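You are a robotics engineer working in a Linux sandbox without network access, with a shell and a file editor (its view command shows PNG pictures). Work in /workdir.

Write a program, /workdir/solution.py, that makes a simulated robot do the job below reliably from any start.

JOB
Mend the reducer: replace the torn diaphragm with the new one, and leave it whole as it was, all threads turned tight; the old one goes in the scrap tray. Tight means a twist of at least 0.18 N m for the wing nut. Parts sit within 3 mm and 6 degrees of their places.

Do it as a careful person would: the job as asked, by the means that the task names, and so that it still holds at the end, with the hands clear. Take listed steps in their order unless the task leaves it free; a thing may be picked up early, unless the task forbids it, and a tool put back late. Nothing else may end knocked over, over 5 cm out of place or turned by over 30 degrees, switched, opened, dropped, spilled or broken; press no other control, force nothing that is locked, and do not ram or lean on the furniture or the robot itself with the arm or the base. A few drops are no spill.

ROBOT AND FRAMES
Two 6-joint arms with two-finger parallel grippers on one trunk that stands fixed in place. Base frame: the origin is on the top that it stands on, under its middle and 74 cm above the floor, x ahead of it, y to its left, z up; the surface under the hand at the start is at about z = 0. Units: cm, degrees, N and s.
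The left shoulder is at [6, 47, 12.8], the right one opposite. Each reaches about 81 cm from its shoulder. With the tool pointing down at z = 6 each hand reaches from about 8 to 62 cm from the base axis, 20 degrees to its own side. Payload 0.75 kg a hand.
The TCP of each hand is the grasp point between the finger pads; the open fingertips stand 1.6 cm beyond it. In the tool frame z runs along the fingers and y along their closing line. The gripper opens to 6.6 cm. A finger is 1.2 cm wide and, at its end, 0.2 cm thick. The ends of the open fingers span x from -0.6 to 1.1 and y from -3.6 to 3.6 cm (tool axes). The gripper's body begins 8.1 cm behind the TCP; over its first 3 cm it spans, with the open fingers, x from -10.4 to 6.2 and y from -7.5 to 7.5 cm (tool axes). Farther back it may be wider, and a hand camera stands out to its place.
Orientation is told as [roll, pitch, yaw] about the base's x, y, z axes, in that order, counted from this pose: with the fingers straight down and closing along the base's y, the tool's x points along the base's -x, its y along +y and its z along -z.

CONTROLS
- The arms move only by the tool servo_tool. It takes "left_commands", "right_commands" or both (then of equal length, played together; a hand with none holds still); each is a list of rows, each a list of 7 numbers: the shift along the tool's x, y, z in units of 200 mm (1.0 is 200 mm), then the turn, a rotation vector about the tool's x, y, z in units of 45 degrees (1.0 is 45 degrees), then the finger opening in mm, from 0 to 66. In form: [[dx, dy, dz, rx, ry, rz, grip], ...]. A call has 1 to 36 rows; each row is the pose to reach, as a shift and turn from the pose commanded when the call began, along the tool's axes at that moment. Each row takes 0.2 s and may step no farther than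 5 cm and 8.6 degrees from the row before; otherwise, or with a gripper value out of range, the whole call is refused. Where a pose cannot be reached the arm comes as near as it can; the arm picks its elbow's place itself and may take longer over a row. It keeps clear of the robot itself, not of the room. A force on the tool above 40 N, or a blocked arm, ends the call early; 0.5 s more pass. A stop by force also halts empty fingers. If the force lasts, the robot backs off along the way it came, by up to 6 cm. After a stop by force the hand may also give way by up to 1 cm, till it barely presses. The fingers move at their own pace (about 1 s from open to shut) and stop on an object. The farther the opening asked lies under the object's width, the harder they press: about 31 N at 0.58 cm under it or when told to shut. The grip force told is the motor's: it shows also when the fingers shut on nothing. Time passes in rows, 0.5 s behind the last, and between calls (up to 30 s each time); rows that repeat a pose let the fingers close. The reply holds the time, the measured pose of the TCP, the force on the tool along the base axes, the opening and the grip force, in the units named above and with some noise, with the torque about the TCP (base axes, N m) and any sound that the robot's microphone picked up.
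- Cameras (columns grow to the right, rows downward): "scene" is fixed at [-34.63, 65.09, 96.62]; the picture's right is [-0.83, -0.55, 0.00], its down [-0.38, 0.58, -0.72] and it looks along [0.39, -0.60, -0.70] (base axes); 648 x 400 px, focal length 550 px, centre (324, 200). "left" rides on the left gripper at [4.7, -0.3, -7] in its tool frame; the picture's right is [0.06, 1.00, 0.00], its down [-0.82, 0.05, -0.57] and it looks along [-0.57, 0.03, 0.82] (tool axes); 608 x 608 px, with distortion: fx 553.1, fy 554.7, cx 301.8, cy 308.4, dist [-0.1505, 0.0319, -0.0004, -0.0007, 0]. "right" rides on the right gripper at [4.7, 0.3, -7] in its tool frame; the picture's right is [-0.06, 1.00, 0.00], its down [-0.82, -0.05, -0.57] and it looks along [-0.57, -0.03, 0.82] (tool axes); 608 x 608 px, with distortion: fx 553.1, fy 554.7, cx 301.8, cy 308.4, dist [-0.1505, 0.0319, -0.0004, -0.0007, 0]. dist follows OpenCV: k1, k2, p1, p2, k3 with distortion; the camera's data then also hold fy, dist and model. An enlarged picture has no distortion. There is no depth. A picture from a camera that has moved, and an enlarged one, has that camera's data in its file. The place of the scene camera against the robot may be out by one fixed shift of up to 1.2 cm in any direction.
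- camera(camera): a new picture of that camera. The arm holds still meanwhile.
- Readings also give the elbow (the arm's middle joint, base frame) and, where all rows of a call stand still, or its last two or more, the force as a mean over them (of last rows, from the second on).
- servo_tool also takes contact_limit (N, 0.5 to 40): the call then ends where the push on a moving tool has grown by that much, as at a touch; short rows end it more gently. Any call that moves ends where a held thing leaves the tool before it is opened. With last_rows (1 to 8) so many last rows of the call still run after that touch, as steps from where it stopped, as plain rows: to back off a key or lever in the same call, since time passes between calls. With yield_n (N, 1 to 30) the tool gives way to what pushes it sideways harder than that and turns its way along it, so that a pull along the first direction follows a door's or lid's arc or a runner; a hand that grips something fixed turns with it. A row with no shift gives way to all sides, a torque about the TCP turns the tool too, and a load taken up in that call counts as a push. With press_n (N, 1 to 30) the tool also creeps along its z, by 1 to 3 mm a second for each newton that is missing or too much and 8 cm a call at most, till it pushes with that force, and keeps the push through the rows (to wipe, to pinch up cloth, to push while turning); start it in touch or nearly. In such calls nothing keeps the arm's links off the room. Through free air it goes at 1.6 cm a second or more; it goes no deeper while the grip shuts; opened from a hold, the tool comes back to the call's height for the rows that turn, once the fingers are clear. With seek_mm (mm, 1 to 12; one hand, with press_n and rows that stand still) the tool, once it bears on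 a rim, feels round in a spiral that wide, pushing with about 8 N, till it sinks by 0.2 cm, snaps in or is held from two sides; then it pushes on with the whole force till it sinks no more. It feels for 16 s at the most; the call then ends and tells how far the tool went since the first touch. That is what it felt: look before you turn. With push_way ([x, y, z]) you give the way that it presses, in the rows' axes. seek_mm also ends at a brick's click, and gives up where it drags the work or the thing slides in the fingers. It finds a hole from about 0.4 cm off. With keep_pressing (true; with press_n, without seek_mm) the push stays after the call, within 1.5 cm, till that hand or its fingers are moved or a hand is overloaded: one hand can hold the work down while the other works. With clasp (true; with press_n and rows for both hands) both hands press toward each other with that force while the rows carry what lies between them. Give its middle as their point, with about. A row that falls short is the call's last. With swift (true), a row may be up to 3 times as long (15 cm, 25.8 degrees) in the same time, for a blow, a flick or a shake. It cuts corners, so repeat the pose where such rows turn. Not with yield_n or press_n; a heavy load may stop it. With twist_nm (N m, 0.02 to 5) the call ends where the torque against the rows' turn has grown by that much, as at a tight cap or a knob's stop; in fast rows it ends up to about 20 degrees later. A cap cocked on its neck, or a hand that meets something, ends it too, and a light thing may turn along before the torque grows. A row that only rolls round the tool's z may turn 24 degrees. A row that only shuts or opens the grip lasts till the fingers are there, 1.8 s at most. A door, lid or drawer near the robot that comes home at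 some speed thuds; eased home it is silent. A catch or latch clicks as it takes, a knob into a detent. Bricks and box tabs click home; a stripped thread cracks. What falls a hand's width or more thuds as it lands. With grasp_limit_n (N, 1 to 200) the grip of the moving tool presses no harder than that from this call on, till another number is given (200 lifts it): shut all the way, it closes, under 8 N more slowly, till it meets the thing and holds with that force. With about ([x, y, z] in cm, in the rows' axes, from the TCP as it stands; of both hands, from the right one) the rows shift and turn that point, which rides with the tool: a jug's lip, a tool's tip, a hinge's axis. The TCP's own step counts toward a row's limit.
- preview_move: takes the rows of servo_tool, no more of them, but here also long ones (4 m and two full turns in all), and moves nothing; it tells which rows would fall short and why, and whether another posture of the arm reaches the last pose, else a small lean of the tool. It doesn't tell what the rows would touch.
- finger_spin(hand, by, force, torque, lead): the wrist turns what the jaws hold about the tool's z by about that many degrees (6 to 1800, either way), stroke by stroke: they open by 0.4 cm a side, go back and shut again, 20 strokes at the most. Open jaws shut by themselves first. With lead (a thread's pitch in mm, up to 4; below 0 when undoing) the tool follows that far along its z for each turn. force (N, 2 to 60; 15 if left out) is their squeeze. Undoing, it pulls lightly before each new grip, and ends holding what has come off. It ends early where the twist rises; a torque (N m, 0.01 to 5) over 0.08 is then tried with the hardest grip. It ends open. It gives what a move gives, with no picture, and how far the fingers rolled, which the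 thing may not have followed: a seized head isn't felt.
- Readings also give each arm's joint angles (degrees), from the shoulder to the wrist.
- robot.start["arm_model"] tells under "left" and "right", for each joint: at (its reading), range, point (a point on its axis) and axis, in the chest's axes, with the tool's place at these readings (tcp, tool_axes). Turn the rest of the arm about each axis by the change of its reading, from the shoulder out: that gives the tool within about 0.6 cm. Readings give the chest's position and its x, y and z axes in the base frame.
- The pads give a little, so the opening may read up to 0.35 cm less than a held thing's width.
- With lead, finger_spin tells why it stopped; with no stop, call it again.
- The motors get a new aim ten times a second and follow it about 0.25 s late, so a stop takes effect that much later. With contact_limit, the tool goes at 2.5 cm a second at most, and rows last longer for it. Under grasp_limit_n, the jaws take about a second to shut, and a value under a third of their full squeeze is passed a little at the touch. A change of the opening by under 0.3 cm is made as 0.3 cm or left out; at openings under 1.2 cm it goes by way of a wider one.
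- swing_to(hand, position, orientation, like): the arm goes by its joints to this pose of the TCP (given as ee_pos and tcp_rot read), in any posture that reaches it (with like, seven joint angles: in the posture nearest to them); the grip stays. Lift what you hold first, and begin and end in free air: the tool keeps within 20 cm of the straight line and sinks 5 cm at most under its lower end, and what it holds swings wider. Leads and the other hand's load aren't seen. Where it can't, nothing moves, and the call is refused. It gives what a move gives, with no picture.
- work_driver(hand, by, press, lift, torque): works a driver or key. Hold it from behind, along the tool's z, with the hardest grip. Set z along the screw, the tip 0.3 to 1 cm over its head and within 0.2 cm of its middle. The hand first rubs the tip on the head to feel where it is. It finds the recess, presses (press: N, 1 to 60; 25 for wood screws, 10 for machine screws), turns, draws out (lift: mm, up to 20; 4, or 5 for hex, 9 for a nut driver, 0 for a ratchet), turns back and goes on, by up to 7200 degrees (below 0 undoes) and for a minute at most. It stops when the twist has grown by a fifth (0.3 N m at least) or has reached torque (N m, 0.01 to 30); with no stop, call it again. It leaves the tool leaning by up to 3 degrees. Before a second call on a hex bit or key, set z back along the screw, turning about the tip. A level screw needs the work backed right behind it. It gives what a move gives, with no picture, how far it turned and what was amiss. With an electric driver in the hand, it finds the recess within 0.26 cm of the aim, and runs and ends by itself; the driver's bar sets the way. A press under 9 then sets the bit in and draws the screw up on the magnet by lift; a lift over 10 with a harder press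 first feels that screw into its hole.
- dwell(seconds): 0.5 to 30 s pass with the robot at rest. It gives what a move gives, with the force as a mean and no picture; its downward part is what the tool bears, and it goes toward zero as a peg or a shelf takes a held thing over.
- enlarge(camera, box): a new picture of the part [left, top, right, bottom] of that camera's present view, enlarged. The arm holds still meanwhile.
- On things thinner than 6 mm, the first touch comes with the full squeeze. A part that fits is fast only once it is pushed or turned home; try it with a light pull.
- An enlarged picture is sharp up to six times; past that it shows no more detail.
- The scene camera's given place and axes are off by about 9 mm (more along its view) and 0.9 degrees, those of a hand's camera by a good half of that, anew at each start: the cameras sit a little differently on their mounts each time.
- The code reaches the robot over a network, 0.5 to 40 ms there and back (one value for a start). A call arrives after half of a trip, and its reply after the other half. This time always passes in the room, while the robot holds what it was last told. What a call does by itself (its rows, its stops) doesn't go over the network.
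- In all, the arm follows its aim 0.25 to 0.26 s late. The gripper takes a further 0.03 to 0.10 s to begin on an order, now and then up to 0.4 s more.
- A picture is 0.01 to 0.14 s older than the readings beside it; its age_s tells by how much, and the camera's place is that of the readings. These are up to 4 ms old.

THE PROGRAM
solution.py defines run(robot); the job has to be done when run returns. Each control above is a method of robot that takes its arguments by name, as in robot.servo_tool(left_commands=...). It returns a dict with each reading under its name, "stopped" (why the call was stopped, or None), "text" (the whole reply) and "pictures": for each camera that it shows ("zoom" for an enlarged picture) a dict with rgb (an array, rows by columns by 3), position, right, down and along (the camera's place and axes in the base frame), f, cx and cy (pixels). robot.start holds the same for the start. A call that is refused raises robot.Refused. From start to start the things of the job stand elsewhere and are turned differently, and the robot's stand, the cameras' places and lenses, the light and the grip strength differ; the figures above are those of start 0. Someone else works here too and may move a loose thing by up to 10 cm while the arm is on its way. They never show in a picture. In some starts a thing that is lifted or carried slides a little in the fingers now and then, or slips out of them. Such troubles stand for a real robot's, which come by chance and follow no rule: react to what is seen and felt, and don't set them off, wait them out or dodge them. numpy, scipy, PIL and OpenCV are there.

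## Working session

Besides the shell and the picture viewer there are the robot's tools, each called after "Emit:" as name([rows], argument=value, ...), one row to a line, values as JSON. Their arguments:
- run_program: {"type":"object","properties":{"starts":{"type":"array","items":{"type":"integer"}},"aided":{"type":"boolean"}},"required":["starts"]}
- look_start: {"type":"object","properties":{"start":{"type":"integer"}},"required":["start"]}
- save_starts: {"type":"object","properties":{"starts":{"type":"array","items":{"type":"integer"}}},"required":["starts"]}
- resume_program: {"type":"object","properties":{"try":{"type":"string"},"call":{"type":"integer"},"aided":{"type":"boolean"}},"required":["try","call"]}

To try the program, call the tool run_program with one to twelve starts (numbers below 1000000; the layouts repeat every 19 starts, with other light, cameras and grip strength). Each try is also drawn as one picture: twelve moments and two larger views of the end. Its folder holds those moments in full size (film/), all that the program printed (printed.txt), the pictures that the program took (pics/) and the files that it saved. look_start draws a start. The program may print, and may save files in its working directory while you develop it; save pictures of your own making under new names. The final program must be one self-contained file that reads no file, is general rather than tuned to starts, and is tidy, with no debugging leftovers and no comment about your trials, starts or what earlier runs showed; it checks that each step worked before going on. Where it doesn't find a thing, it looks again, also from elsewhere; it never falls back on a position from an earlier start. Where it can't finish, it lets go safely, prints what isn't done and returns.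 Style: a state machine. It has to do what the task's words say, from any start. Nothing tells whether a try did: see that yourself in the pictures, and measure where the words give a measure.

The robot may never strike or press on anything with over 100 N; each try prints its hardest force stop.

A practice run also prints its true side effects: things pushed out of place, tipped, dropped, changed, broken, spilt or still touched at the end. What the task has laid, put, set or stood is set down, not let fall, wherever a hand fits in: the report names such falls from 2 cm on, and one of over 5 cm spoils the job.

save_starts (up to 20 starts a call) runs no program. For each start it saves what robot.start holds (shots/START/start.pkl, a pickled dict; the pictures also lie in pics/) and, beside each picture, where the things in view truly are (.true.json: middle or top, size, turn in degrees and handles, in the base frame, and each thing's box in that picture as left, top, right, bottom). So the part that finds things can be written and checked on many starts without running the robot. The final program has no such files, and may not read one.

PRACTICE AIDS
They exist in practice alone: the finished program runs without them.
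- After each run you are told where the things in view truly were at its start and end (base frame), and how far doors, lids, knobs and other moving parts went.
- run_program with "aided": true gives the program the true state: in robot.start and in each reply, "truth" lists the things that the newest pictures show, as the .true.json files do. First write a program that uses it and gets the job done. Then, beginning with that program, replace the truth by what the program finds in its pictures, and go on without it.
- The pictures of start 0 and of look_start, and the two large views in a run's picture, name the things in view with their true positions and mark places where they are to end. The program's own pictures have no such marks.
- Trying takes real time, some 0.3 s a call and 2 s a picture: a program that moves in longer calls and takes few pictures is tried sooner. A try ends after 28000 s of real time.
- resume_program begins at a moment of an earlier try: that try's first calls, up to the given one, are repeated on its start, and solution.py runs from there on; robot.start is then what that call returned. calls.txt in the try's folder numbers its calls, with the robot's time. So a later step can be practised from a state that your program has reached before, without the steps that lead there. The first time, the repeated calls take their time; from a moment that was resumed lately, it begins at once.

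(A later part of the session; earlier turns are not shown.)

View /workdir/tmp/scenes0.png

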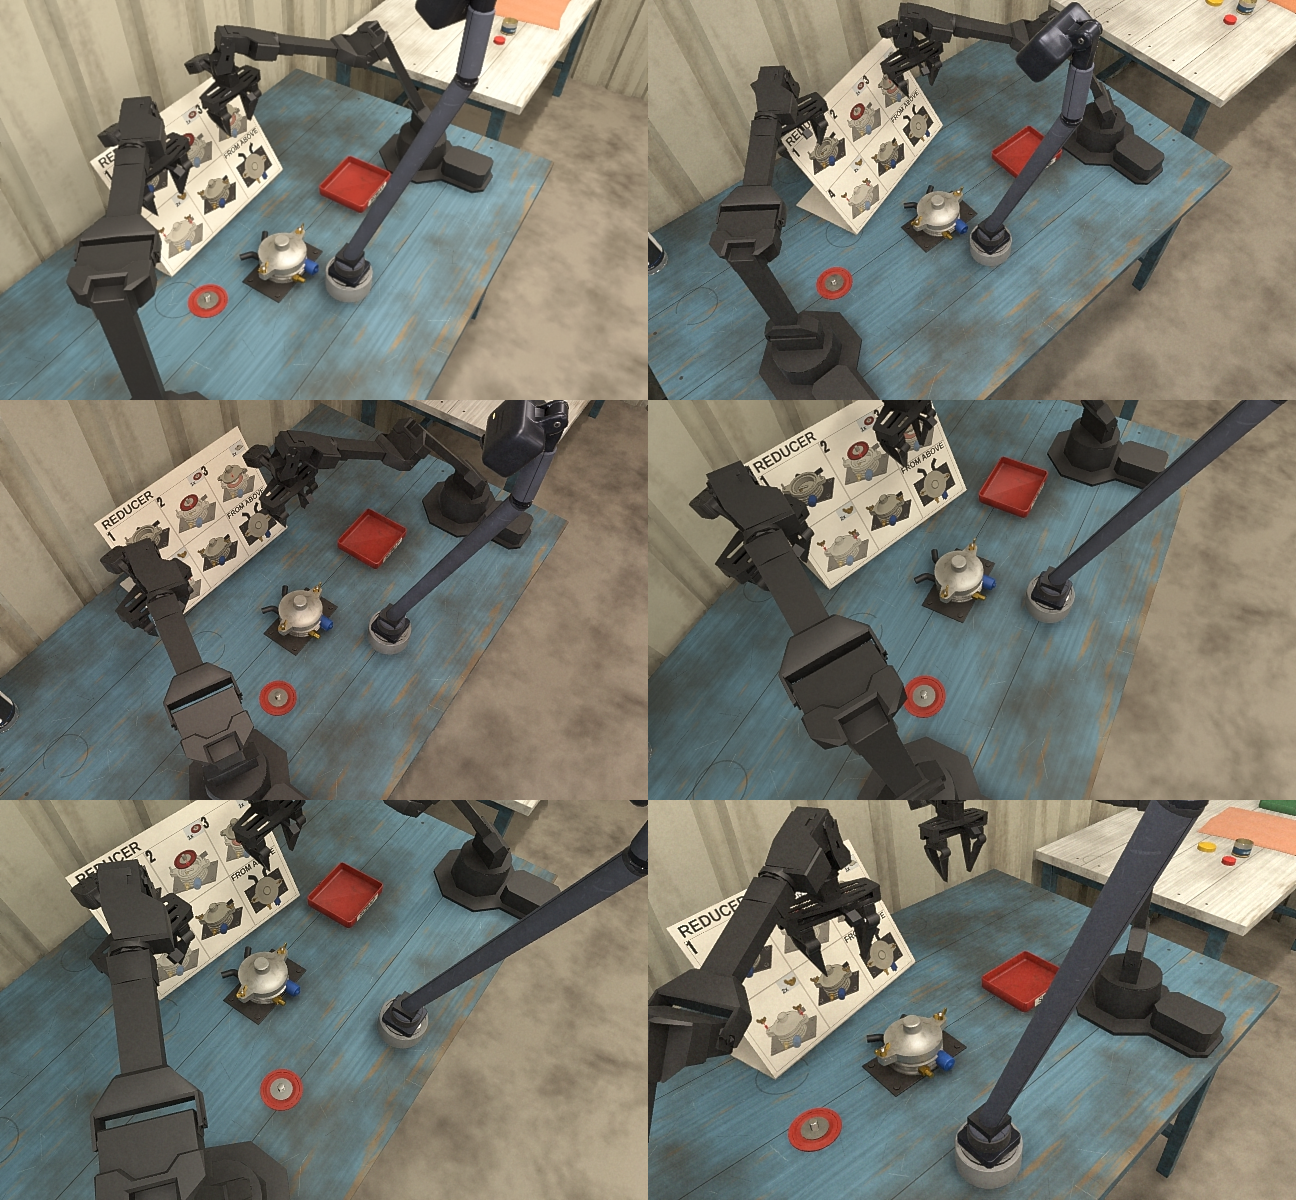

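View /workdir/tmp/scenes6.png

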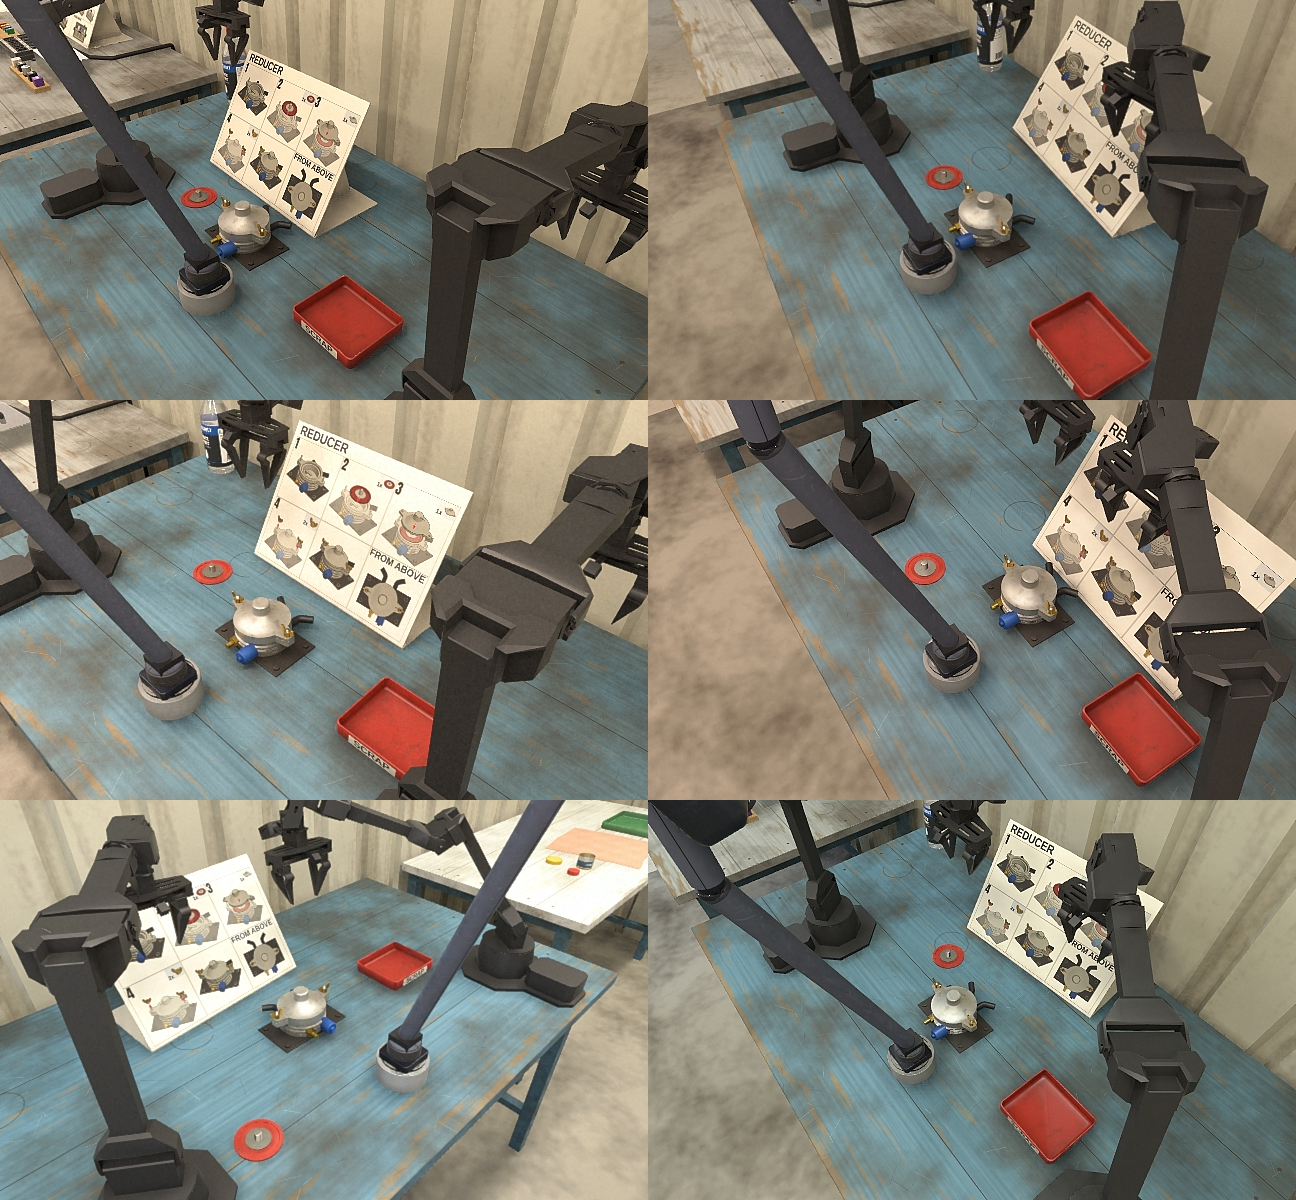

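View /workdir/tmp/scenes12.png

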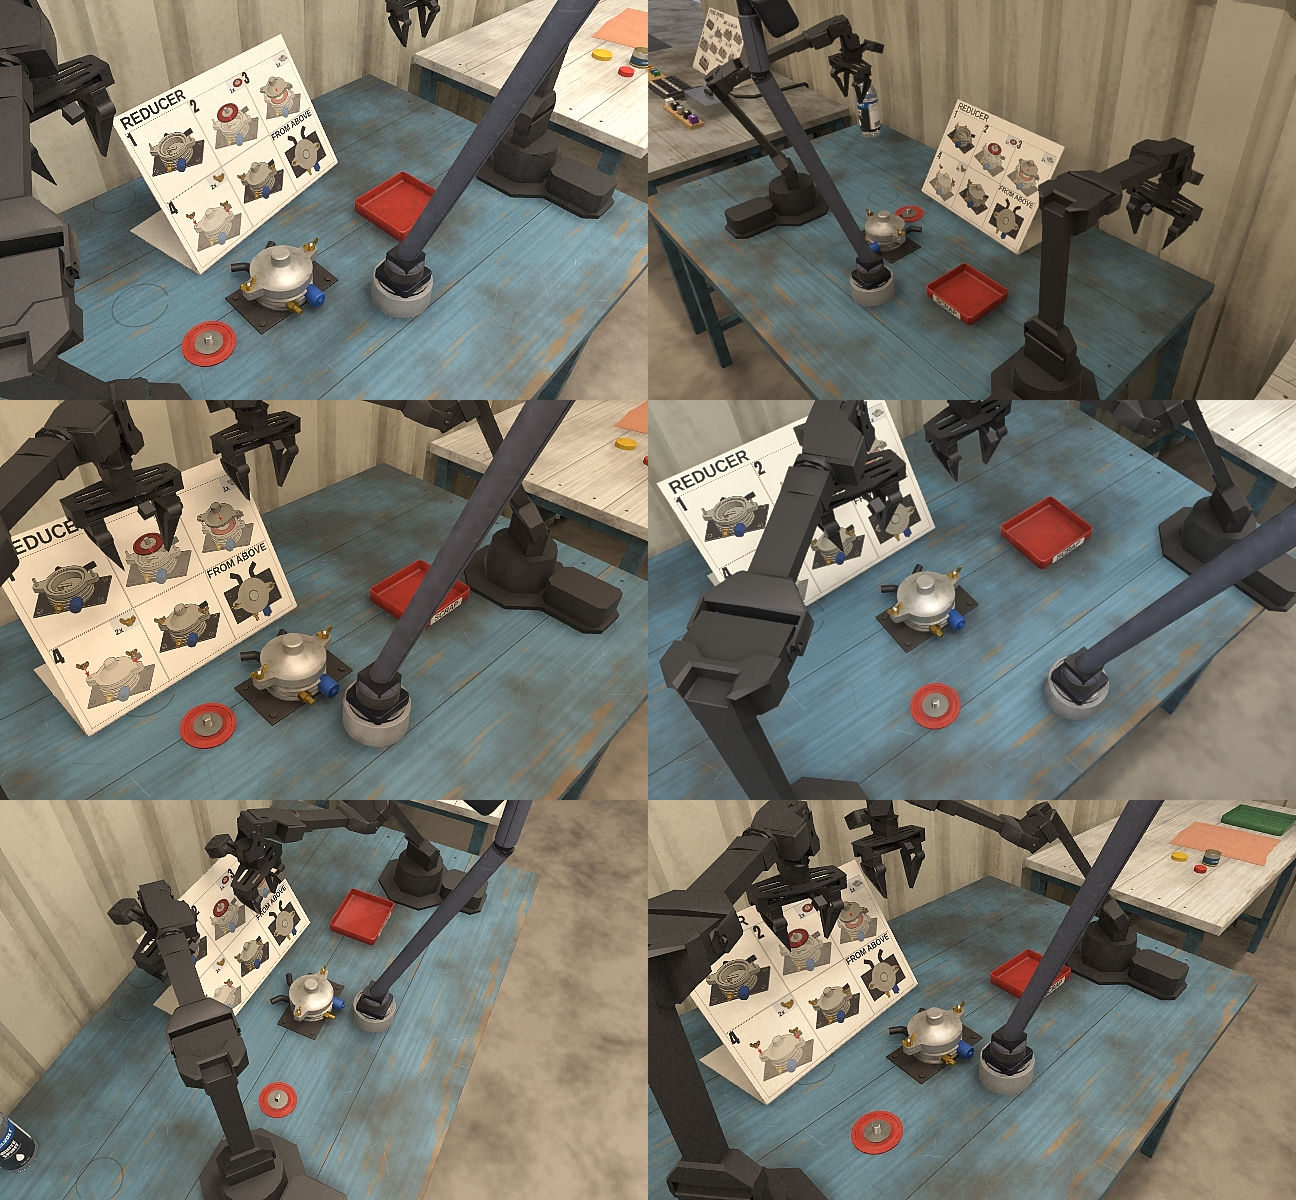

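```bash
cd /workdir; cat > solution.py <<'EOF'
import numpy as np
from PIL import Image
def run(robot):
    def z(cam,box,name):
        r=robot.enlarge(camera=cam,box=box)
        p=r['pictures']['zoom']
        print(name,{k:(v if k!='rgb' else v.shape) for k,v in p.items()})
        Image.fromarray(p['rgb']).save(name+'.png')
        return r
    z('scene',[105,30,345,280],'leaf')
    r=z('scene',[220,225,345,335],'red')
    z('scene',[170,310,250,380],'dia')
    print(r['text'])
    print(r.keys())
    print(robot.start.keys())
    print(robot.start.get('truth'))
    print([a for a in dir(robot) if not a.startswith('_')])
EOF
```

```text
(no output)
```

Emit:
run_program(starts=[12], aided=true)

```text
start 12: the program ran to its end; ended at 0 s after 3 calls; force stops 0; side effects: none; picture: runs/002_start12/film.png
truly, at the start (base frame, cm): new diaphragm middle [13.7, 29.5, 1.1], turned 57.0 degrees; reducer cover middle [14.5, 14.0, 7.1], turned -90.0 degrees; wing nut middle [14.5, 20.6, 6.5], turned -90.0 degrees; wing nut middle [14.5, 7.4, 6.5], turned -90.0 degrees; scrap top [14.5, -17.0, 0.4], turned -90.0 degrees; scrap tray middle [14.5, -17.0, 1.4], turned -90.0 degrees; leaflet middle [40.1, 3.9, 13.3], turned -79.0 degrees
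truly, at the end (base frame, cm): new diaphragm middle [13.7, 29.5, 1.1], turned 57.0 degrees; reducer cover middle [14.5, 14.0, 7.1], turned -90.0 degrees; wing nut middle [14.5, 20.6, 6.5], turned -90.0 degrees; wing nut middle [14.5, 7.4, 6.5], turned -90.0 degrees; scrap top [14.5, -17.0, 0.4], turned -90.0 degrees; scrap tray middle [14.5, -17.0, 1.4], turned -90.0 degrees; leaflet middle [40.1, 3.9, 13.3], turned -79.0 degrees
leaf {'position': array([-36.22,  51.5 ,  70.57]), 'right': array([-0.6726, -0.74  ,  0.    ]), 'down': array([-0.4649,  0.4226, -0.778 ]), 'along': array([ 0.5757, -0.5233, -0.6283]), 'f': 871.9, 'cx': 482.4, 'cy': 272.0, 'age_s': 0.04, 'rgb': (400, 648, 3)}
red {'position': array([-36.22,  51.5 ,  70.57]), 'right': array([-0.6726, -0.74  ,  0.    ]), 'down': array([-0.4649,  0.4226, -0.778 ]), 'along': array([ 0.5757, -0.5233, -0.6283]), 'f': 1981.7, 'cx': 474.9, 'cy': -90.9, 'age_s': 0.017, 'rgb': (400, 648, 3)}
dia {'position': array([-36.22,  51.5 ,  70.57]), 'right': array([-0.6726, -0.74  ,  0.    ]), 'down': array([-0.4649,  0.4226, -0.778 ]), 'along': array([ 0.5757, -0.5233, -0.6283]), 'f': 3114.1, 'cx': 975.4, 'cy': -628.6, 'age_s': 0.047, 'rgb': (400, 648, 3)}
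3.64 times; it has an f, cx and cy of its own
dict_keys(['stopped', 'text', '3.64 times; it has an f, cx and cy of its own', 'truth', 'pictures'])
dict_keys(['stopped', 'text', 'time', 'left_ee_pos', 'left_tcp_rot', 'left_contact_force', 'left_wrist_torque', 'left_finger_gap', 'left_finger_force', 'left_joint angles', 'left_elbow', 'right_ee_pos', 'right_tcp_rot', 'right_contact_force', 'right_wrist_torque', 'right_finger_gap', 'right_finger_force', 'right_joint angles', 'right_elbow', 'chest position', 'chest axes', 'truth', 'pictures', 'arm_model'])
[{'name': 'new diaphragm', 'centre': [13.7, 29.5, 1.1], 'size': [8.4, 8.4, 2.1], 'yaw': 57.0, 'tilt': 0, 'foot_top_z': [0.0, 2.1]}, {'name': 'reducer cover', 'centre': [14.5, 14.0, 7.1], 'size': [15.0, 10.4, 4.2], 'yaw': -90.0, 'tilt': 0, 'foot_top_z': [5.0, 9.2]}, {'name': 'wing nut', 'centre': [14.5, 20.6, 6.5], 'size': [3.2, 1.4, 1.7], 'yaw': -90.0, 'tilt': 0, 'foot_top_z': [5.6, 7.3]}, {'name': 'wing nut', 'centre': [14.5, 7.4, 6.5], 'size': [3.2, 1.4, 1.7], 'yaw': -90.0, 'tilt': 0, 'foot_top_z': [5.6, 7.3]}, {'name': 'scrap', 'top': [14.5, -17.0, 0.4], 'size': [14.4, 12.4], 'yaw': -90.0}, {'name': 'scrap tray', 'centre': [14.5, -17.0, 1.4], 'size': [15.0, 13.0, 2.8], 'yaw': -90.0, 'tilt': 0, 'foot_top_z': [0.0, 2.8]}, {'name': 'leaflet', 'centre': [40.1, 3.9, 13.3], 'size': [42.0, 19.3, 26.5], 'yaw': -79.0, 'tilt': 0, 'foot_top_z': [0.0, 26.5]}]
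['Refused', 'start']
```

```bash
cd /workdir; ls -R runs/002_start12; cat runs/002_start12/calls.txt
```

```text
runs/002_start12:
calls.txt
dia.png
film
film.png
leaf.png
pics
printed.txt
red.png
solution.py

runs/002_start12/film:
00_0s.png
01_0s.png
02_0s.png
03_0s.png
04_0s.png
05_0s.png
06_0s.png
07_0s.png
08_0s.png
09_0s.png
10_0s.png
11_0s.png

runs/002_start12/pics:
000_left.json
000_left.png
000_right.json
000_right.png
000_scene.json
000_scene.png
001_zoom.json
001_zoom.png
002_zoom.json
002_zoom.png
003_zoom.json
003_zoom.png
1 0.0 s enlarge
2 0.1 s enlarge
3 0.3 s enlarge
```

View /workdir/runs/002_start12/leaf.png

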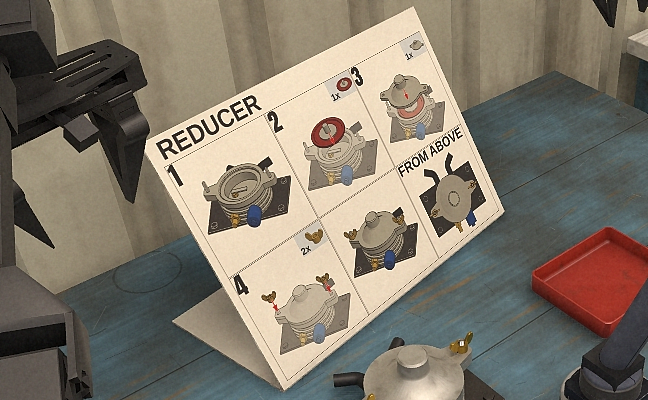

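View /workdir/runs/002_start12/red.png

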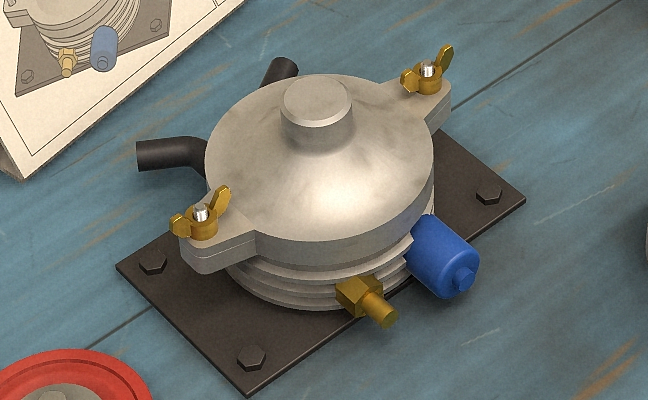

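View /workdir/runs/002_start12/dia.png

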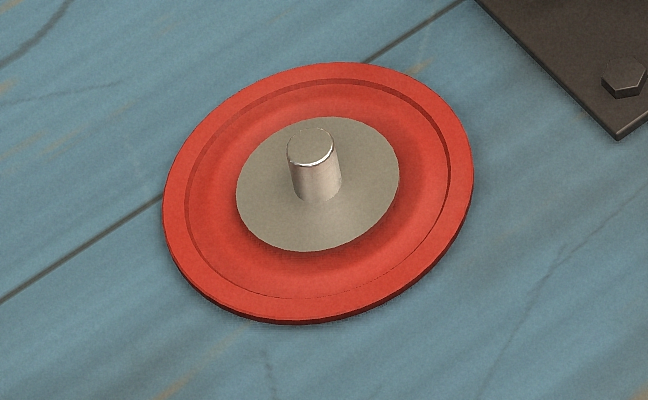

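```bash
cd /workdir; cat > lib0.py <<'EOF'
import numpy as np, pickle, time
from scipy.spatial.transform import Rotation as Rot
from PIL import Image
R0=np.diag([-1.,1.,-1.])
def rpy2R(r): return Rot.from_euler('xyz',r,degrees=True).as_matrix()@R0
def R2rpy(R): return Rot.from_matrix(R@R0.T).as_euler('xyz',degrees=True)
class Arm:
    def __init__(s,robot,name):
        s.robot=robot; s.name=name; s.last=robot.start
        s.p=np.array(robot.start[name+'_ee_pos'],float); s.R=rpy2R(robot.start[name+'_tcp_rot']); s.grip=min(66,robot.start[name+'_finger_gap']*10)
    def rows(s,p,R,grip,step=3.0,turn=7.0,hold=0):
        d=s.R.T@(np.array(p)-s.p); rv=Rot.from_matrix(s.R.T@R).as_rotvec(degrees=True)
        n=max(1,int(np.ceil(max(np.linalg.norm(d)/step,np.linalg.norm(rv)/turn))))
        rows=[list(d*k/n/20)+list(rv*k/n/45)+[grip] for k in range(1,n+1)]
        return [[float(x) for x in r] for r in rows+[rows[-1]]*hold]
    def go(s,p=None,R=None,grip=None,step=3.0,turn=7.0,hold=0,**kw):
        p=s.p if p is None else np.array(p,float); R=s.R if R is None else R; grip=s.grip if grip is None else grip
        rows=s.rows(p,R,grip,step,turn,hold)
        r=s.robot.servo_tool(**{s.name+'_commands':rows},**kw)
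        s.p,s.R,s.grip=p,R,grip; s.last=r
        s.show(r)
        return r
    def show(s,r):
        n=s.name
        print(n,'t',r['time'],'cmd',s.p.round(2),R2rpy(s.R).round(1),'got',r[n+'_ee_pos'],r[n+'_tcp_rot'],'F',r[n+'_contact_force'],'T',r[n+'_wrist_torque'],'gap',r[n+'_finger_gap'],r[n+'_finger_force'],'q',r[n+'_joint angles'],r['stopped'], list(r.get('pictures',{})))
LOG={}
def keep(name,r):
    LOG[name]=r; pickle.dump(LOG,open('log.pkl','wb'))
    for c,p in r.get('pictures',{}).items(): Image.fromarray(p['rgb']).save(f'{name}_{c}.png')
def truth(r,name): return [t for t in r['truth'] if t['name']==name]
EOF
cat lib0.py > solution.py; cat >> solution.py <<'EOF'
def run(robot):
    keep('l1',robot.enlarge(camera='scene',box=[140,120,215,185]))
    keep('l2',robot.enlarge(camera='scene',box=[195,85,270,160]))
    keep('l3',robot.enlarge(camera='scene',box=[245,55,320,130]))
    L=Arm(robot,'left'); Rr=Arm(robot,'right')
    r=L.go(hold=2); print(r['text'])
    c=np.array(truth(robot.start,'reducer cover')[0]['centre'])
    for yaw in (0,180,90,-90):
        rows=L.rows([c[0],c[1],20],rpy2R([0,0,yaw]),66,step=100,turn=100)
        print(yaw,robot.preview_move(left_commands=rows)['text'])
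    L.go([c[0],c[1]+10,30],rpy2R([0,0,0]))
    L.go([c[0],c[1],20],rpy2R([0,0,0]))
    keep('a',robot.camera(camera='left'))
    keep('as',robot.camera(camera='scene'))
    L.go([c[0],c[1]+6.6,12],rpy2R([0,0,0]))
    keep('b',robot.camera(camera='left'))
    L.go(grip=10,hold=5)
    r=robot.camera(camera='left'); keep('c',r); print(r['text'])
    keep('cz',robot.enlarge(camera='left',box=[200,150,400,350]))
    keep('cs',robot.camera(camera='scene'))
EOF
```

```text
(no output)
```

Emit:
run_program(starts=[12], aided=true)

```text
start 12: the program ran to its end; ended at 9 s after 18 calls; force stops 0; side effects: none; picture: runs/003_start12/film.png
truly, at the start (base frame, cm): new diaphragm middle [13.7, 29.5, 1.1], turned 57.0 degrees; reducer cover middle [14.5, 14.0, 7.1], turned -90.0 degrees; wing nut middle [14.5, 20.6, 6.5], turned -90.0 degrees; wing nut middle [14.5, 7.4, 6.5], turned -90.0 degrees; scrap top [14.5, -17.0, 0.4], turned -90.0 degrees; scrap tray middle [14.5, -17.0, 1.4], turned -90.0 degrees; leaflet middle [40.1, 3.9, 13.3], turned -79.0 degrees
truly, at the end (base frame, cm): new diaphragm middle [13.7, 29.5, 1.1], turned 57.0 degrees; reducer cover middle [14.5, 14.0, 7.1], turned -90.0 degrees; wing nut middle [14.5, 20.6, 6.5], turned -90.0 degrees; wing nut middle [14.5, 7.4, 6.5], turned -90.0 degrees; scrap top [14.5, -17.0, 0.4], turned -90.0 degrees; leaflet middle [40.1, 3.9, 13.3], turned -79.0 degrees; scrap tray middle [14.5, -17.0, 1.4], turned -90.0 degrees
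left t 1.5 cmd [24.5  37.56 33.6 ] [ 0.1  0.4 -0.1] got [24.5, 37.56, 33.6] [0.1, 0.4, -0.1] F [-1.2, -0.4, 0.3] T [0.06, -0.02, 0.02] gap 6.6 0.1 q [27.0, -24.5, 0.0, 93.0, 0.1, 111.9, 26.9] None []
time: 1.5
left_ee_pos: [24.5, 37.56, 33.6]
left_tcp_rot: [0.1, 0.4, -0.1]
left_contact_force: [-1.2, -0.4, 0.3]
left_mean force: [-0.67, -0.38, -0.15]
left_wrist_torque: [0.06, -0.02, 0.02]
left_finger_gap: 6.6
left_finger_force: 0.1
left_joint angles: [27.0, -24.5, 0.0, 93.0, 0.1, 111.9, 26.9]
left_elbow: [-0.2, 50.19, 42.58]
right_ee_pos: [39.56, -46.95, 20.44]
right_tcp_rot: [0.1, 0.7, 0.1]
right_contact_force: [0.5, 0.3, -1.0]
right_mean force: [-0.43, 0.1, -0.58]
right_wrist_torque: [0.0, -0.19, 0.02]
right_finger_gap: 6.6
right_finger_force: 0.0
right_joint angles: [0.0, -3.8, 0.0, 99.1, 0.1, 85.5, -0.2]
right_elbow: [9.9, -47.01, 43.12]
left joints allow a turn about the tool's z of: [200.0, -140.0]
chest position: [0.03, 0.0, 12.78]
chest axes: [[1.0, 0.0, 0.0], [0.0, 1.0, 0.0], [0.0, 0.0, 1.0]]
0 every row is in reach
180 every row is in reach
90 every row is in reach
-90 every row is in reach
left t 3.2 cmd [14.5 24.  30. ] [0. 0. 0.] got [14.48, 24.36, 29.86] [0.6, -0.3, 0.3] F [-1.4, 4.8, -3.8] T [0.15, 0.07, -0.03] gap 6.6 0.0 q [69.8, -20.4, 0.0, 97.2, -0.4, 103.7, 70.0] None []
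left t 4.7 cmd [14.5 14.  20. ] [0. 0. 0.] got [14.59, 14.26, 20.06] [0.5, -0.4, 0.2] F [-0.7, 3.3, -0.5] T [0.14, 0.07, -0.04] gap 6.6 0.1 q [75.6, -3.4, 0.0, 99.3, -0.5, 84.5, 75.8] None []
left t 6.4 cmd [14.5 20.6 12. ] [0. 0. 0.] got [14.53, 20.48, 11.59] [1.3, -0.1, 0.3] F [1.9, -7.3, 0.9] T [0.11, 0.07, 0.04] gap 6.6 0.1 q [72.5, -9.9, 0.0, 123.1, -0.5, 68.0, 73.0] None []
left t 8.9 cmd [14.5 20.6 12. ] [0. 0. 0.] got [14.58, 20.58, 11.54] [0.9, -0.2, -0.1] F [1.1, -2.9, -0.6] T [-0.14, -0.01, 0.03] gap 1.04 0.1 q [72.3, -10.3, 0.0, 123.6, -0.5, 67.4, 72.4] None []
taken
```

```bash
cd /workdir; cat > mont.py <<'EOF'
import sys
from PIL import Image, ImageDraw
def mont(files,out,cols=2,scale=1.0):
    ims=[Image.open(f).convert('RGB') for f in files]
    if scale!=1: ims=[i.resize((int(i.width*scale),int(i.height*scale)),Image.LANCZOS) for i in ims]
    w=max(i.width for i in ims); h=max(i.height for i in ims)
    W=Image.new('RGB',(w*cols,h*((len(ims)+cols-1)//cols)))
    d=ImageDraw.Draw(W)
    for k,i in enumerate(ims):
        W.paste(i,((k%cols)*w,(k//cols)*h)); d.text(((k%cols)*w+3,(k//cols)*h+3),'/'.join(files[k].split('/')[-3:]),fill=(255,255,0))
    W.save(out)
if __name__=='__main__':
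    mont(sys.argv[4:],sys.argv[1],int(sys.argv[2]),float(sys.argv[3]))
EOF
R=runs/003_start12; python3 mont.py tmp/m.png 2 1 $R/l1_zoom.png $R/l2_zoom.png $R/l3_zoom.png $R/cs_scene.png; python3 mont.py tmp/m2.png 2 1 $R/a_left.png $R/b_left.png $R/c_left.png $R/cz_zoom.png; cat $R/calls.txt
```

```text
1 0.0 s enlarge
2 0.2 s enlarge
3 0.3 s enlarge
4 1.5 s servo_tool
5 1.5 s preview_move
6 1.5 s preview_move
7 1.5 s preview_move
8 1.5 s preview_move
9 3.2 s servo_tool
10 4.7 s servo_tool
11 4.7 s camera
12 5.0 s camera
13 6.4 s servo_tool
14 6.4 s camera
15 8.9 s servo_tool
16 8.9 s camera
17 9.1 s enlarge
18 9.3 s camera
```

View /workdir/tmp/m.png

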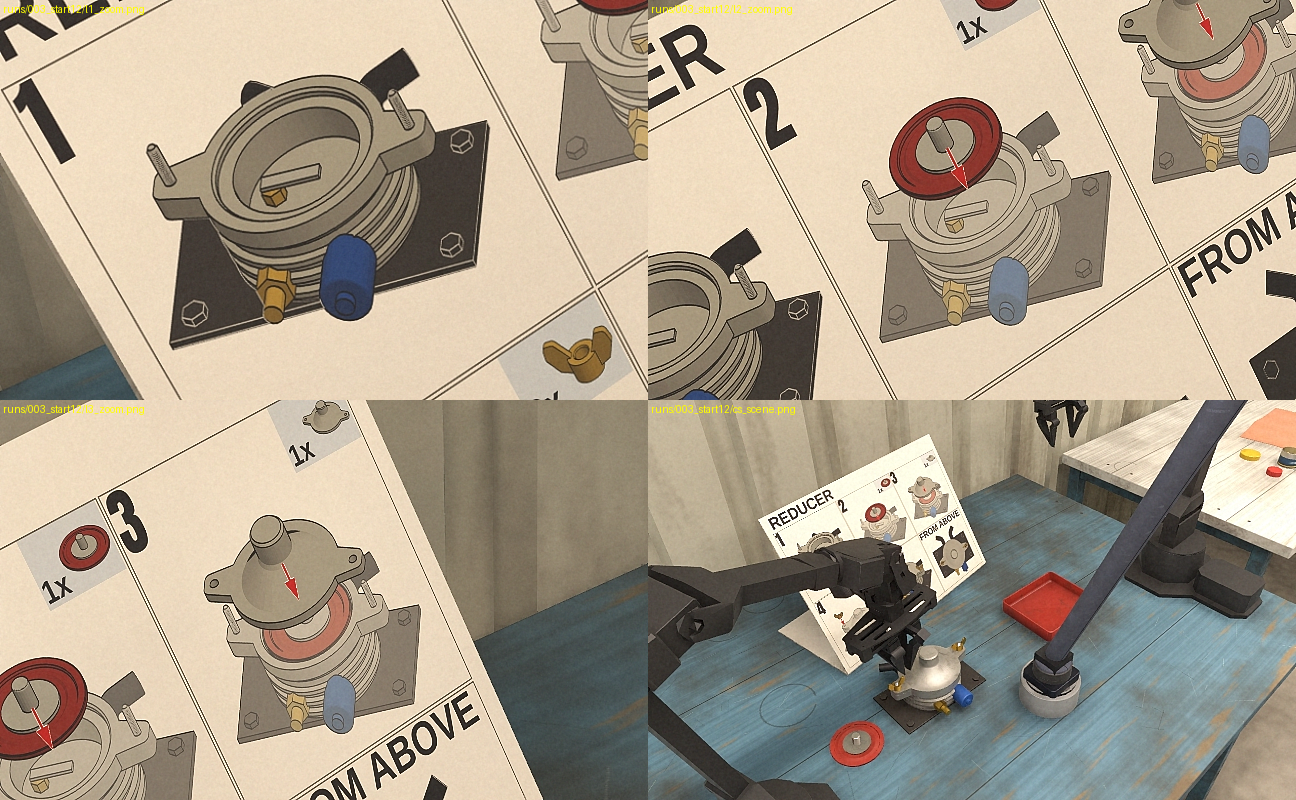

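View /workdir/tmp/m2.png

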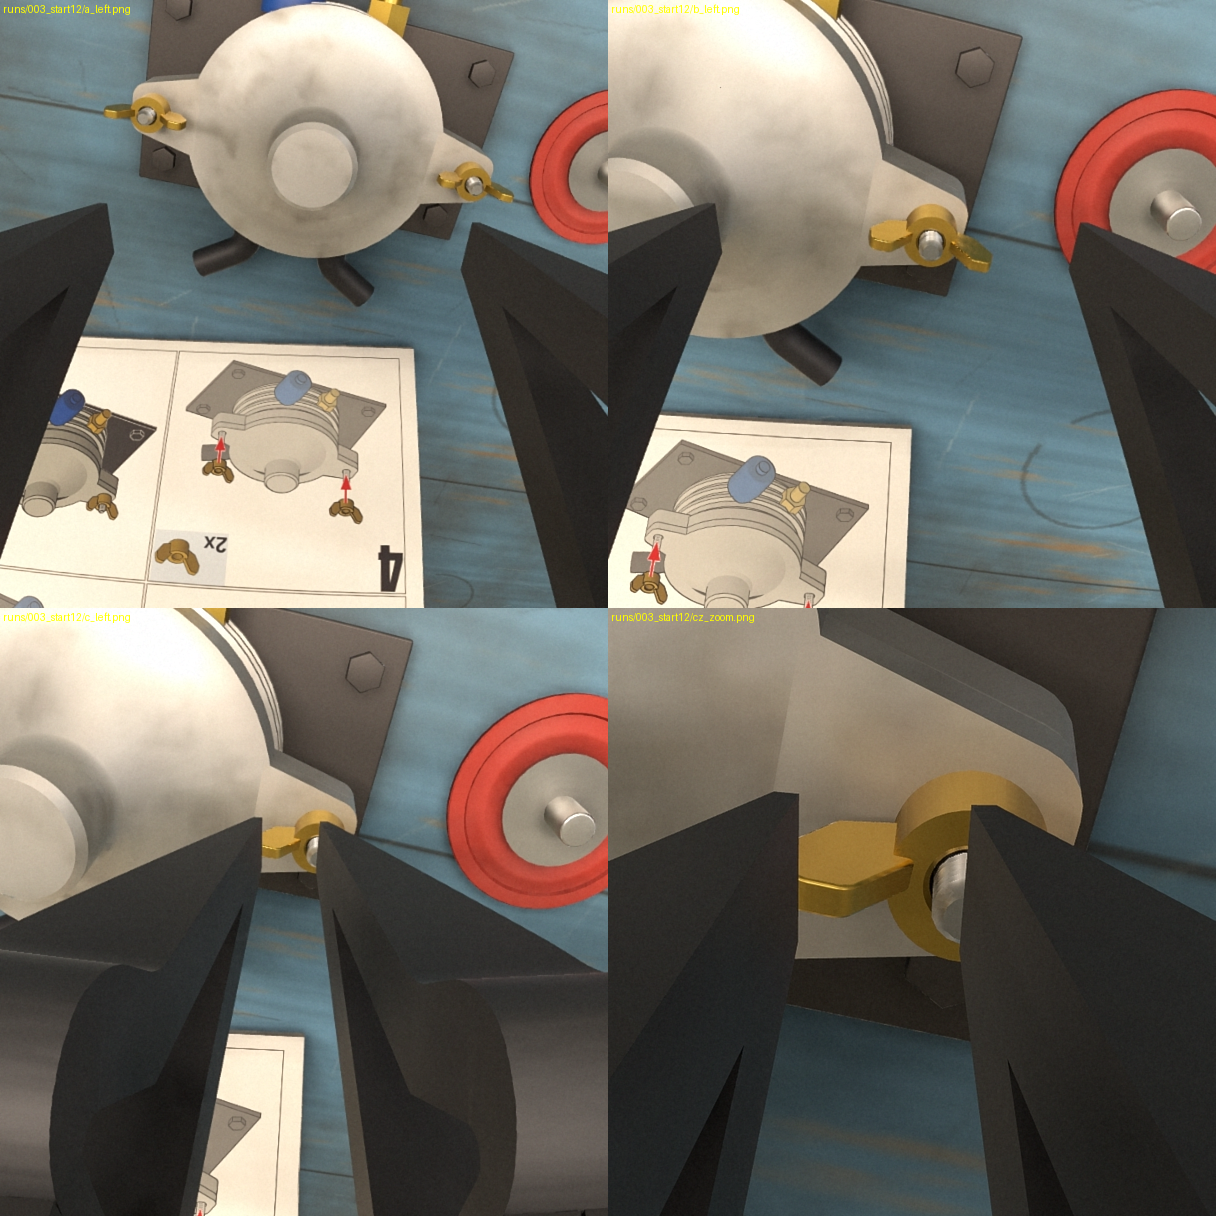

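```bash
cd /workdir; cat lib0.py > solution.py; cat >> solution.py <<'EOF'
def run(robot):
    L=Arm(robot,'left'); Rr=Arm(robot,'right')
    c=np.array(truth(robot.start,'reducer cover')[0]['centre'])
    L.go([c[0],c[1]+16,28],rpy2R([0,0,0]))
    k=0
    for dp,rpy in [((-3,0,24),(0,0,0)),((0,0,18),(0,0,0)),((0,0,18),(0,0,90)),((0,0,18),(0,0,-90)),((0,0,18),(0,0,-170)),((0,6.6,13),(0,0,-90)),((0,6.6,13),(0,0,0)),((0,6.6,13),(0,0,90)),((0,12,13),(0,0,90)),((5,0,14),(0,0,0)),((0,8,15),(-30,0,0)),((0,6.6,10),(0,0,0))]:
        L.go([c[0]+dp[0],c[1]+dp[1],dp[2]],rpy2R(rpy),hold=2)
        keep(f'v{k}',robot.camera(camera='left')); LOG[f'v{k}']['read']=L.last; k+=1
    L.go([c[0],c[1]+6.6,14],rpy2R((0,0,0)))
    for g in (50,40,30,20,10,0):
        L.go(grip=g,hold=3)
        keep(f'g{g}',robot.camera(camera='left')); LOG[f'g{g}']['read']=L.last
    keep('end',{})
    for ax in range(3):
        print('axis',ax)
        for sg in (1,-1):
            for i in range(6):
                d=np.zeros(3); d[ax]=0.15*sg
                L.go(L.p+d)
EOF
```

```text
(no output)
```

Emit:
run_program(starts=[12], aided=true)

```text
start 12: the program ran to its end; ended at 76 s after 74 calls; force stops 0; side effects: none; picture: runs/004_start12/film.png
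truly, at the start (base frame, cm): new diaphragm middle [13.7, 29.5, 1.1], turned 57.0 degrees; reducer cover middle [14.5, 14.0, 7.1], turned -90.0 degrees; wing nut middle [14.5, 20.6, 6.5], turned -90.0 degrees; wing nut middle [14.5, 7.4, 6.5], turned -90.0 degrees; scrap top [14.5, -17.0, 0.4], turned -90.0 degrees; scrap tray middle [14.5, -17.0, 1.4], turned -90.0 degrees; leaflet middle [40.1, 3.9, 13.3], turned -79.0 degrees
truly, at the end (base frame, cm): new diaphragm middle [13.7, 29.5, 1.1], turned 57.0 degrees; reducer cover middle [14.5, 14.0, 7.1], turned -90.0 degrees; wing nut middle [14.5, 20.6, 6.5], turned -90.0 degrees; wing nut middle [14.5, 7.4, 6.5], turned -90.0 degrees; scrap top [14.5, -17.0, 0.4], turned -90.0 degrees; leaflet middle [40.1, 3.9, 13.3], turned -79.0 degrees; scrap tray middle [14.5, -17.0, 1.4], turned -90.0 degrees
 [0.7, -0.3, 0.0] F [-2.3, 7.2, -2.5] T [-0.03, 0.02, -0.04] gap 0.0 25.8 q [72.1, -12.8, 0.0, 121.4, -0.5, 72.0, 72.2] None []
axis 2
left t 67.9 cmd [14.5  20.6  14.15] [0. 0. 0.] got [14.6, 20.89, 13.89] [0.6, -0.3, 0.0] F [-1.9, 7.3, -4.0] T [-0.19, -0.08, -0.01] gap 0.0 25.9 q [72.1, -12.7, 0.0, 121.2, -0.5, 72.0, 72.2] None []
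left t 68.6 cmd [14.5 20.6 14.3] [0. 0. 0.] got [14.59, 20.91, 13.96] [0.7, -0.3, 0.0] F [-1.6, 5.9, -3.8] T [-0.18, -0.02, -0.06] gap 0.0 25.5 q [72.1, -12.7, 0.0, 121.1, -0.5, 72.3, 72.2] None []
left t 69.3 cmd [14.5  20.6  14.45] [0. 0. 0.] got [14.56, 20.9, 14.07] [0.8, -0.3, 0.0] F [-1.5, 5.6, -3.4] T [-0.2, -0.04, -0.01] gap 0.0 26.2 q [72.2, -12.7, 0.0, 120.9, -0.5, 72.5, 72.3] None []
left t 70.0 cmd [14.5 20.6 14.6] [0. 0. 0.] got [14.52, 20.93, 14.14] [1.0, -0.2, 0.0] F [-1.6, 4.3, -4.4] T [-0.15, -0.04, 0.0] gap 0.0 25.9 q [72.2, -12.7, 0.0, 120.7, -0.5, 72.8, 72.3] None []
left t 70.7 cmd [14.5  20.6  14.75] [0. 0. 0.] got [14.57, 20.84, 14.37] [0.9, -0.2, 0.0] F [-1.4, 4.9, -4.0] T [-0.19, -0.05, -0.01] gap 0.0 25.7 q [72.2, -12.7, 0.0, 120.3, -0.5, 73.2, 72.3] None []
left t 71.4 cmd [14.5 20.6 14.9] [0. 0. 0.] got [14.56, 20.85, 14.4] [1.0, -0.2, 0.0] F [-1.3, 4.2, -4.1] T [-0.17, -0.08, -0.01] gap 0.0 25.9 q [72.2, -12.7, 0.0, 120.2, -0.5, 73.5, 72.3] None []
left t 72.1 cmd [14.5  20.6  14.75] [0. 0. 0.] got [14.56, 20.84, 14.42] [1.0, -0.2, 0.0] F [-0.2, 2.8, -0.8] T [0.09, 0.04, -0.01] gap 0.0 25.8 q [72.2, -12.7, 0.0, 120.1, -0.5, 73.5, 72.3] None []
left t 72.8 cmd [14.5 20.6 14.6] [0. 0. 0.] got [14.57, 20.8, 14.43] [0.9, -0.2, 0.0] F [-0.1, 1.1, 0.2] T [0.16, 0.09, -0.03] gap 0.0 25.8 q [72.2, -12.7, 0.0, 120.1, -0.5, 73.4, 72.3] None []
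left t 73.5 cmd [14.5  20.6  14.45] [0. 0. 0.] got [14.62, 20.67, 14.43] [0.5, -0.4, 0.0] F [-0.8, 1.3, 2.0] T [0.19, 0.04, -0.02] gap 0.0 25.8 q [72.2, -12.7, 0.0, 120.1, -0.5, 73.0, 72.3] None []
left t 74.2 cmd [14.5 20.6 14.3] [0. 0. 0.] got [14.65, 20.58, 14.42] [0.3, -0.4, 0.0] F [0.7, 0.2, 1.8] T [0.16, 0.09, 0.01] gap 0.0 26.1 q [72.2, -12.7, 0.0, 120.1, -0.5, 72.8, 72.3] None []
left t 74.9 cmd [14.5  20.6  14.15] [0. 0. 0.] got [14.68, 20.46, 14.38] [0.0, -0.5, 0.0] F [1.4, 0.2, 4.1] T [0.17, 0.08, 0.0] gap 0.0 25.9 q [72.2, -12.6, 0.0, 120.1, -0.5, 72.4, 72.3] None []
left t 75.6 cmd [14.5 20.6 14. ] [0. 0. 0.] got [14.67, 20.47, 14.26] [0.0, -0.5, 0.0] F [0.9, -2.0, 4.8] T [0.19, 0.08, -0.01] gap 0.0 25.8 q [72.2, -12.6, 0.0, 120.3, -0.5, 72.1, 72.3] None []
```

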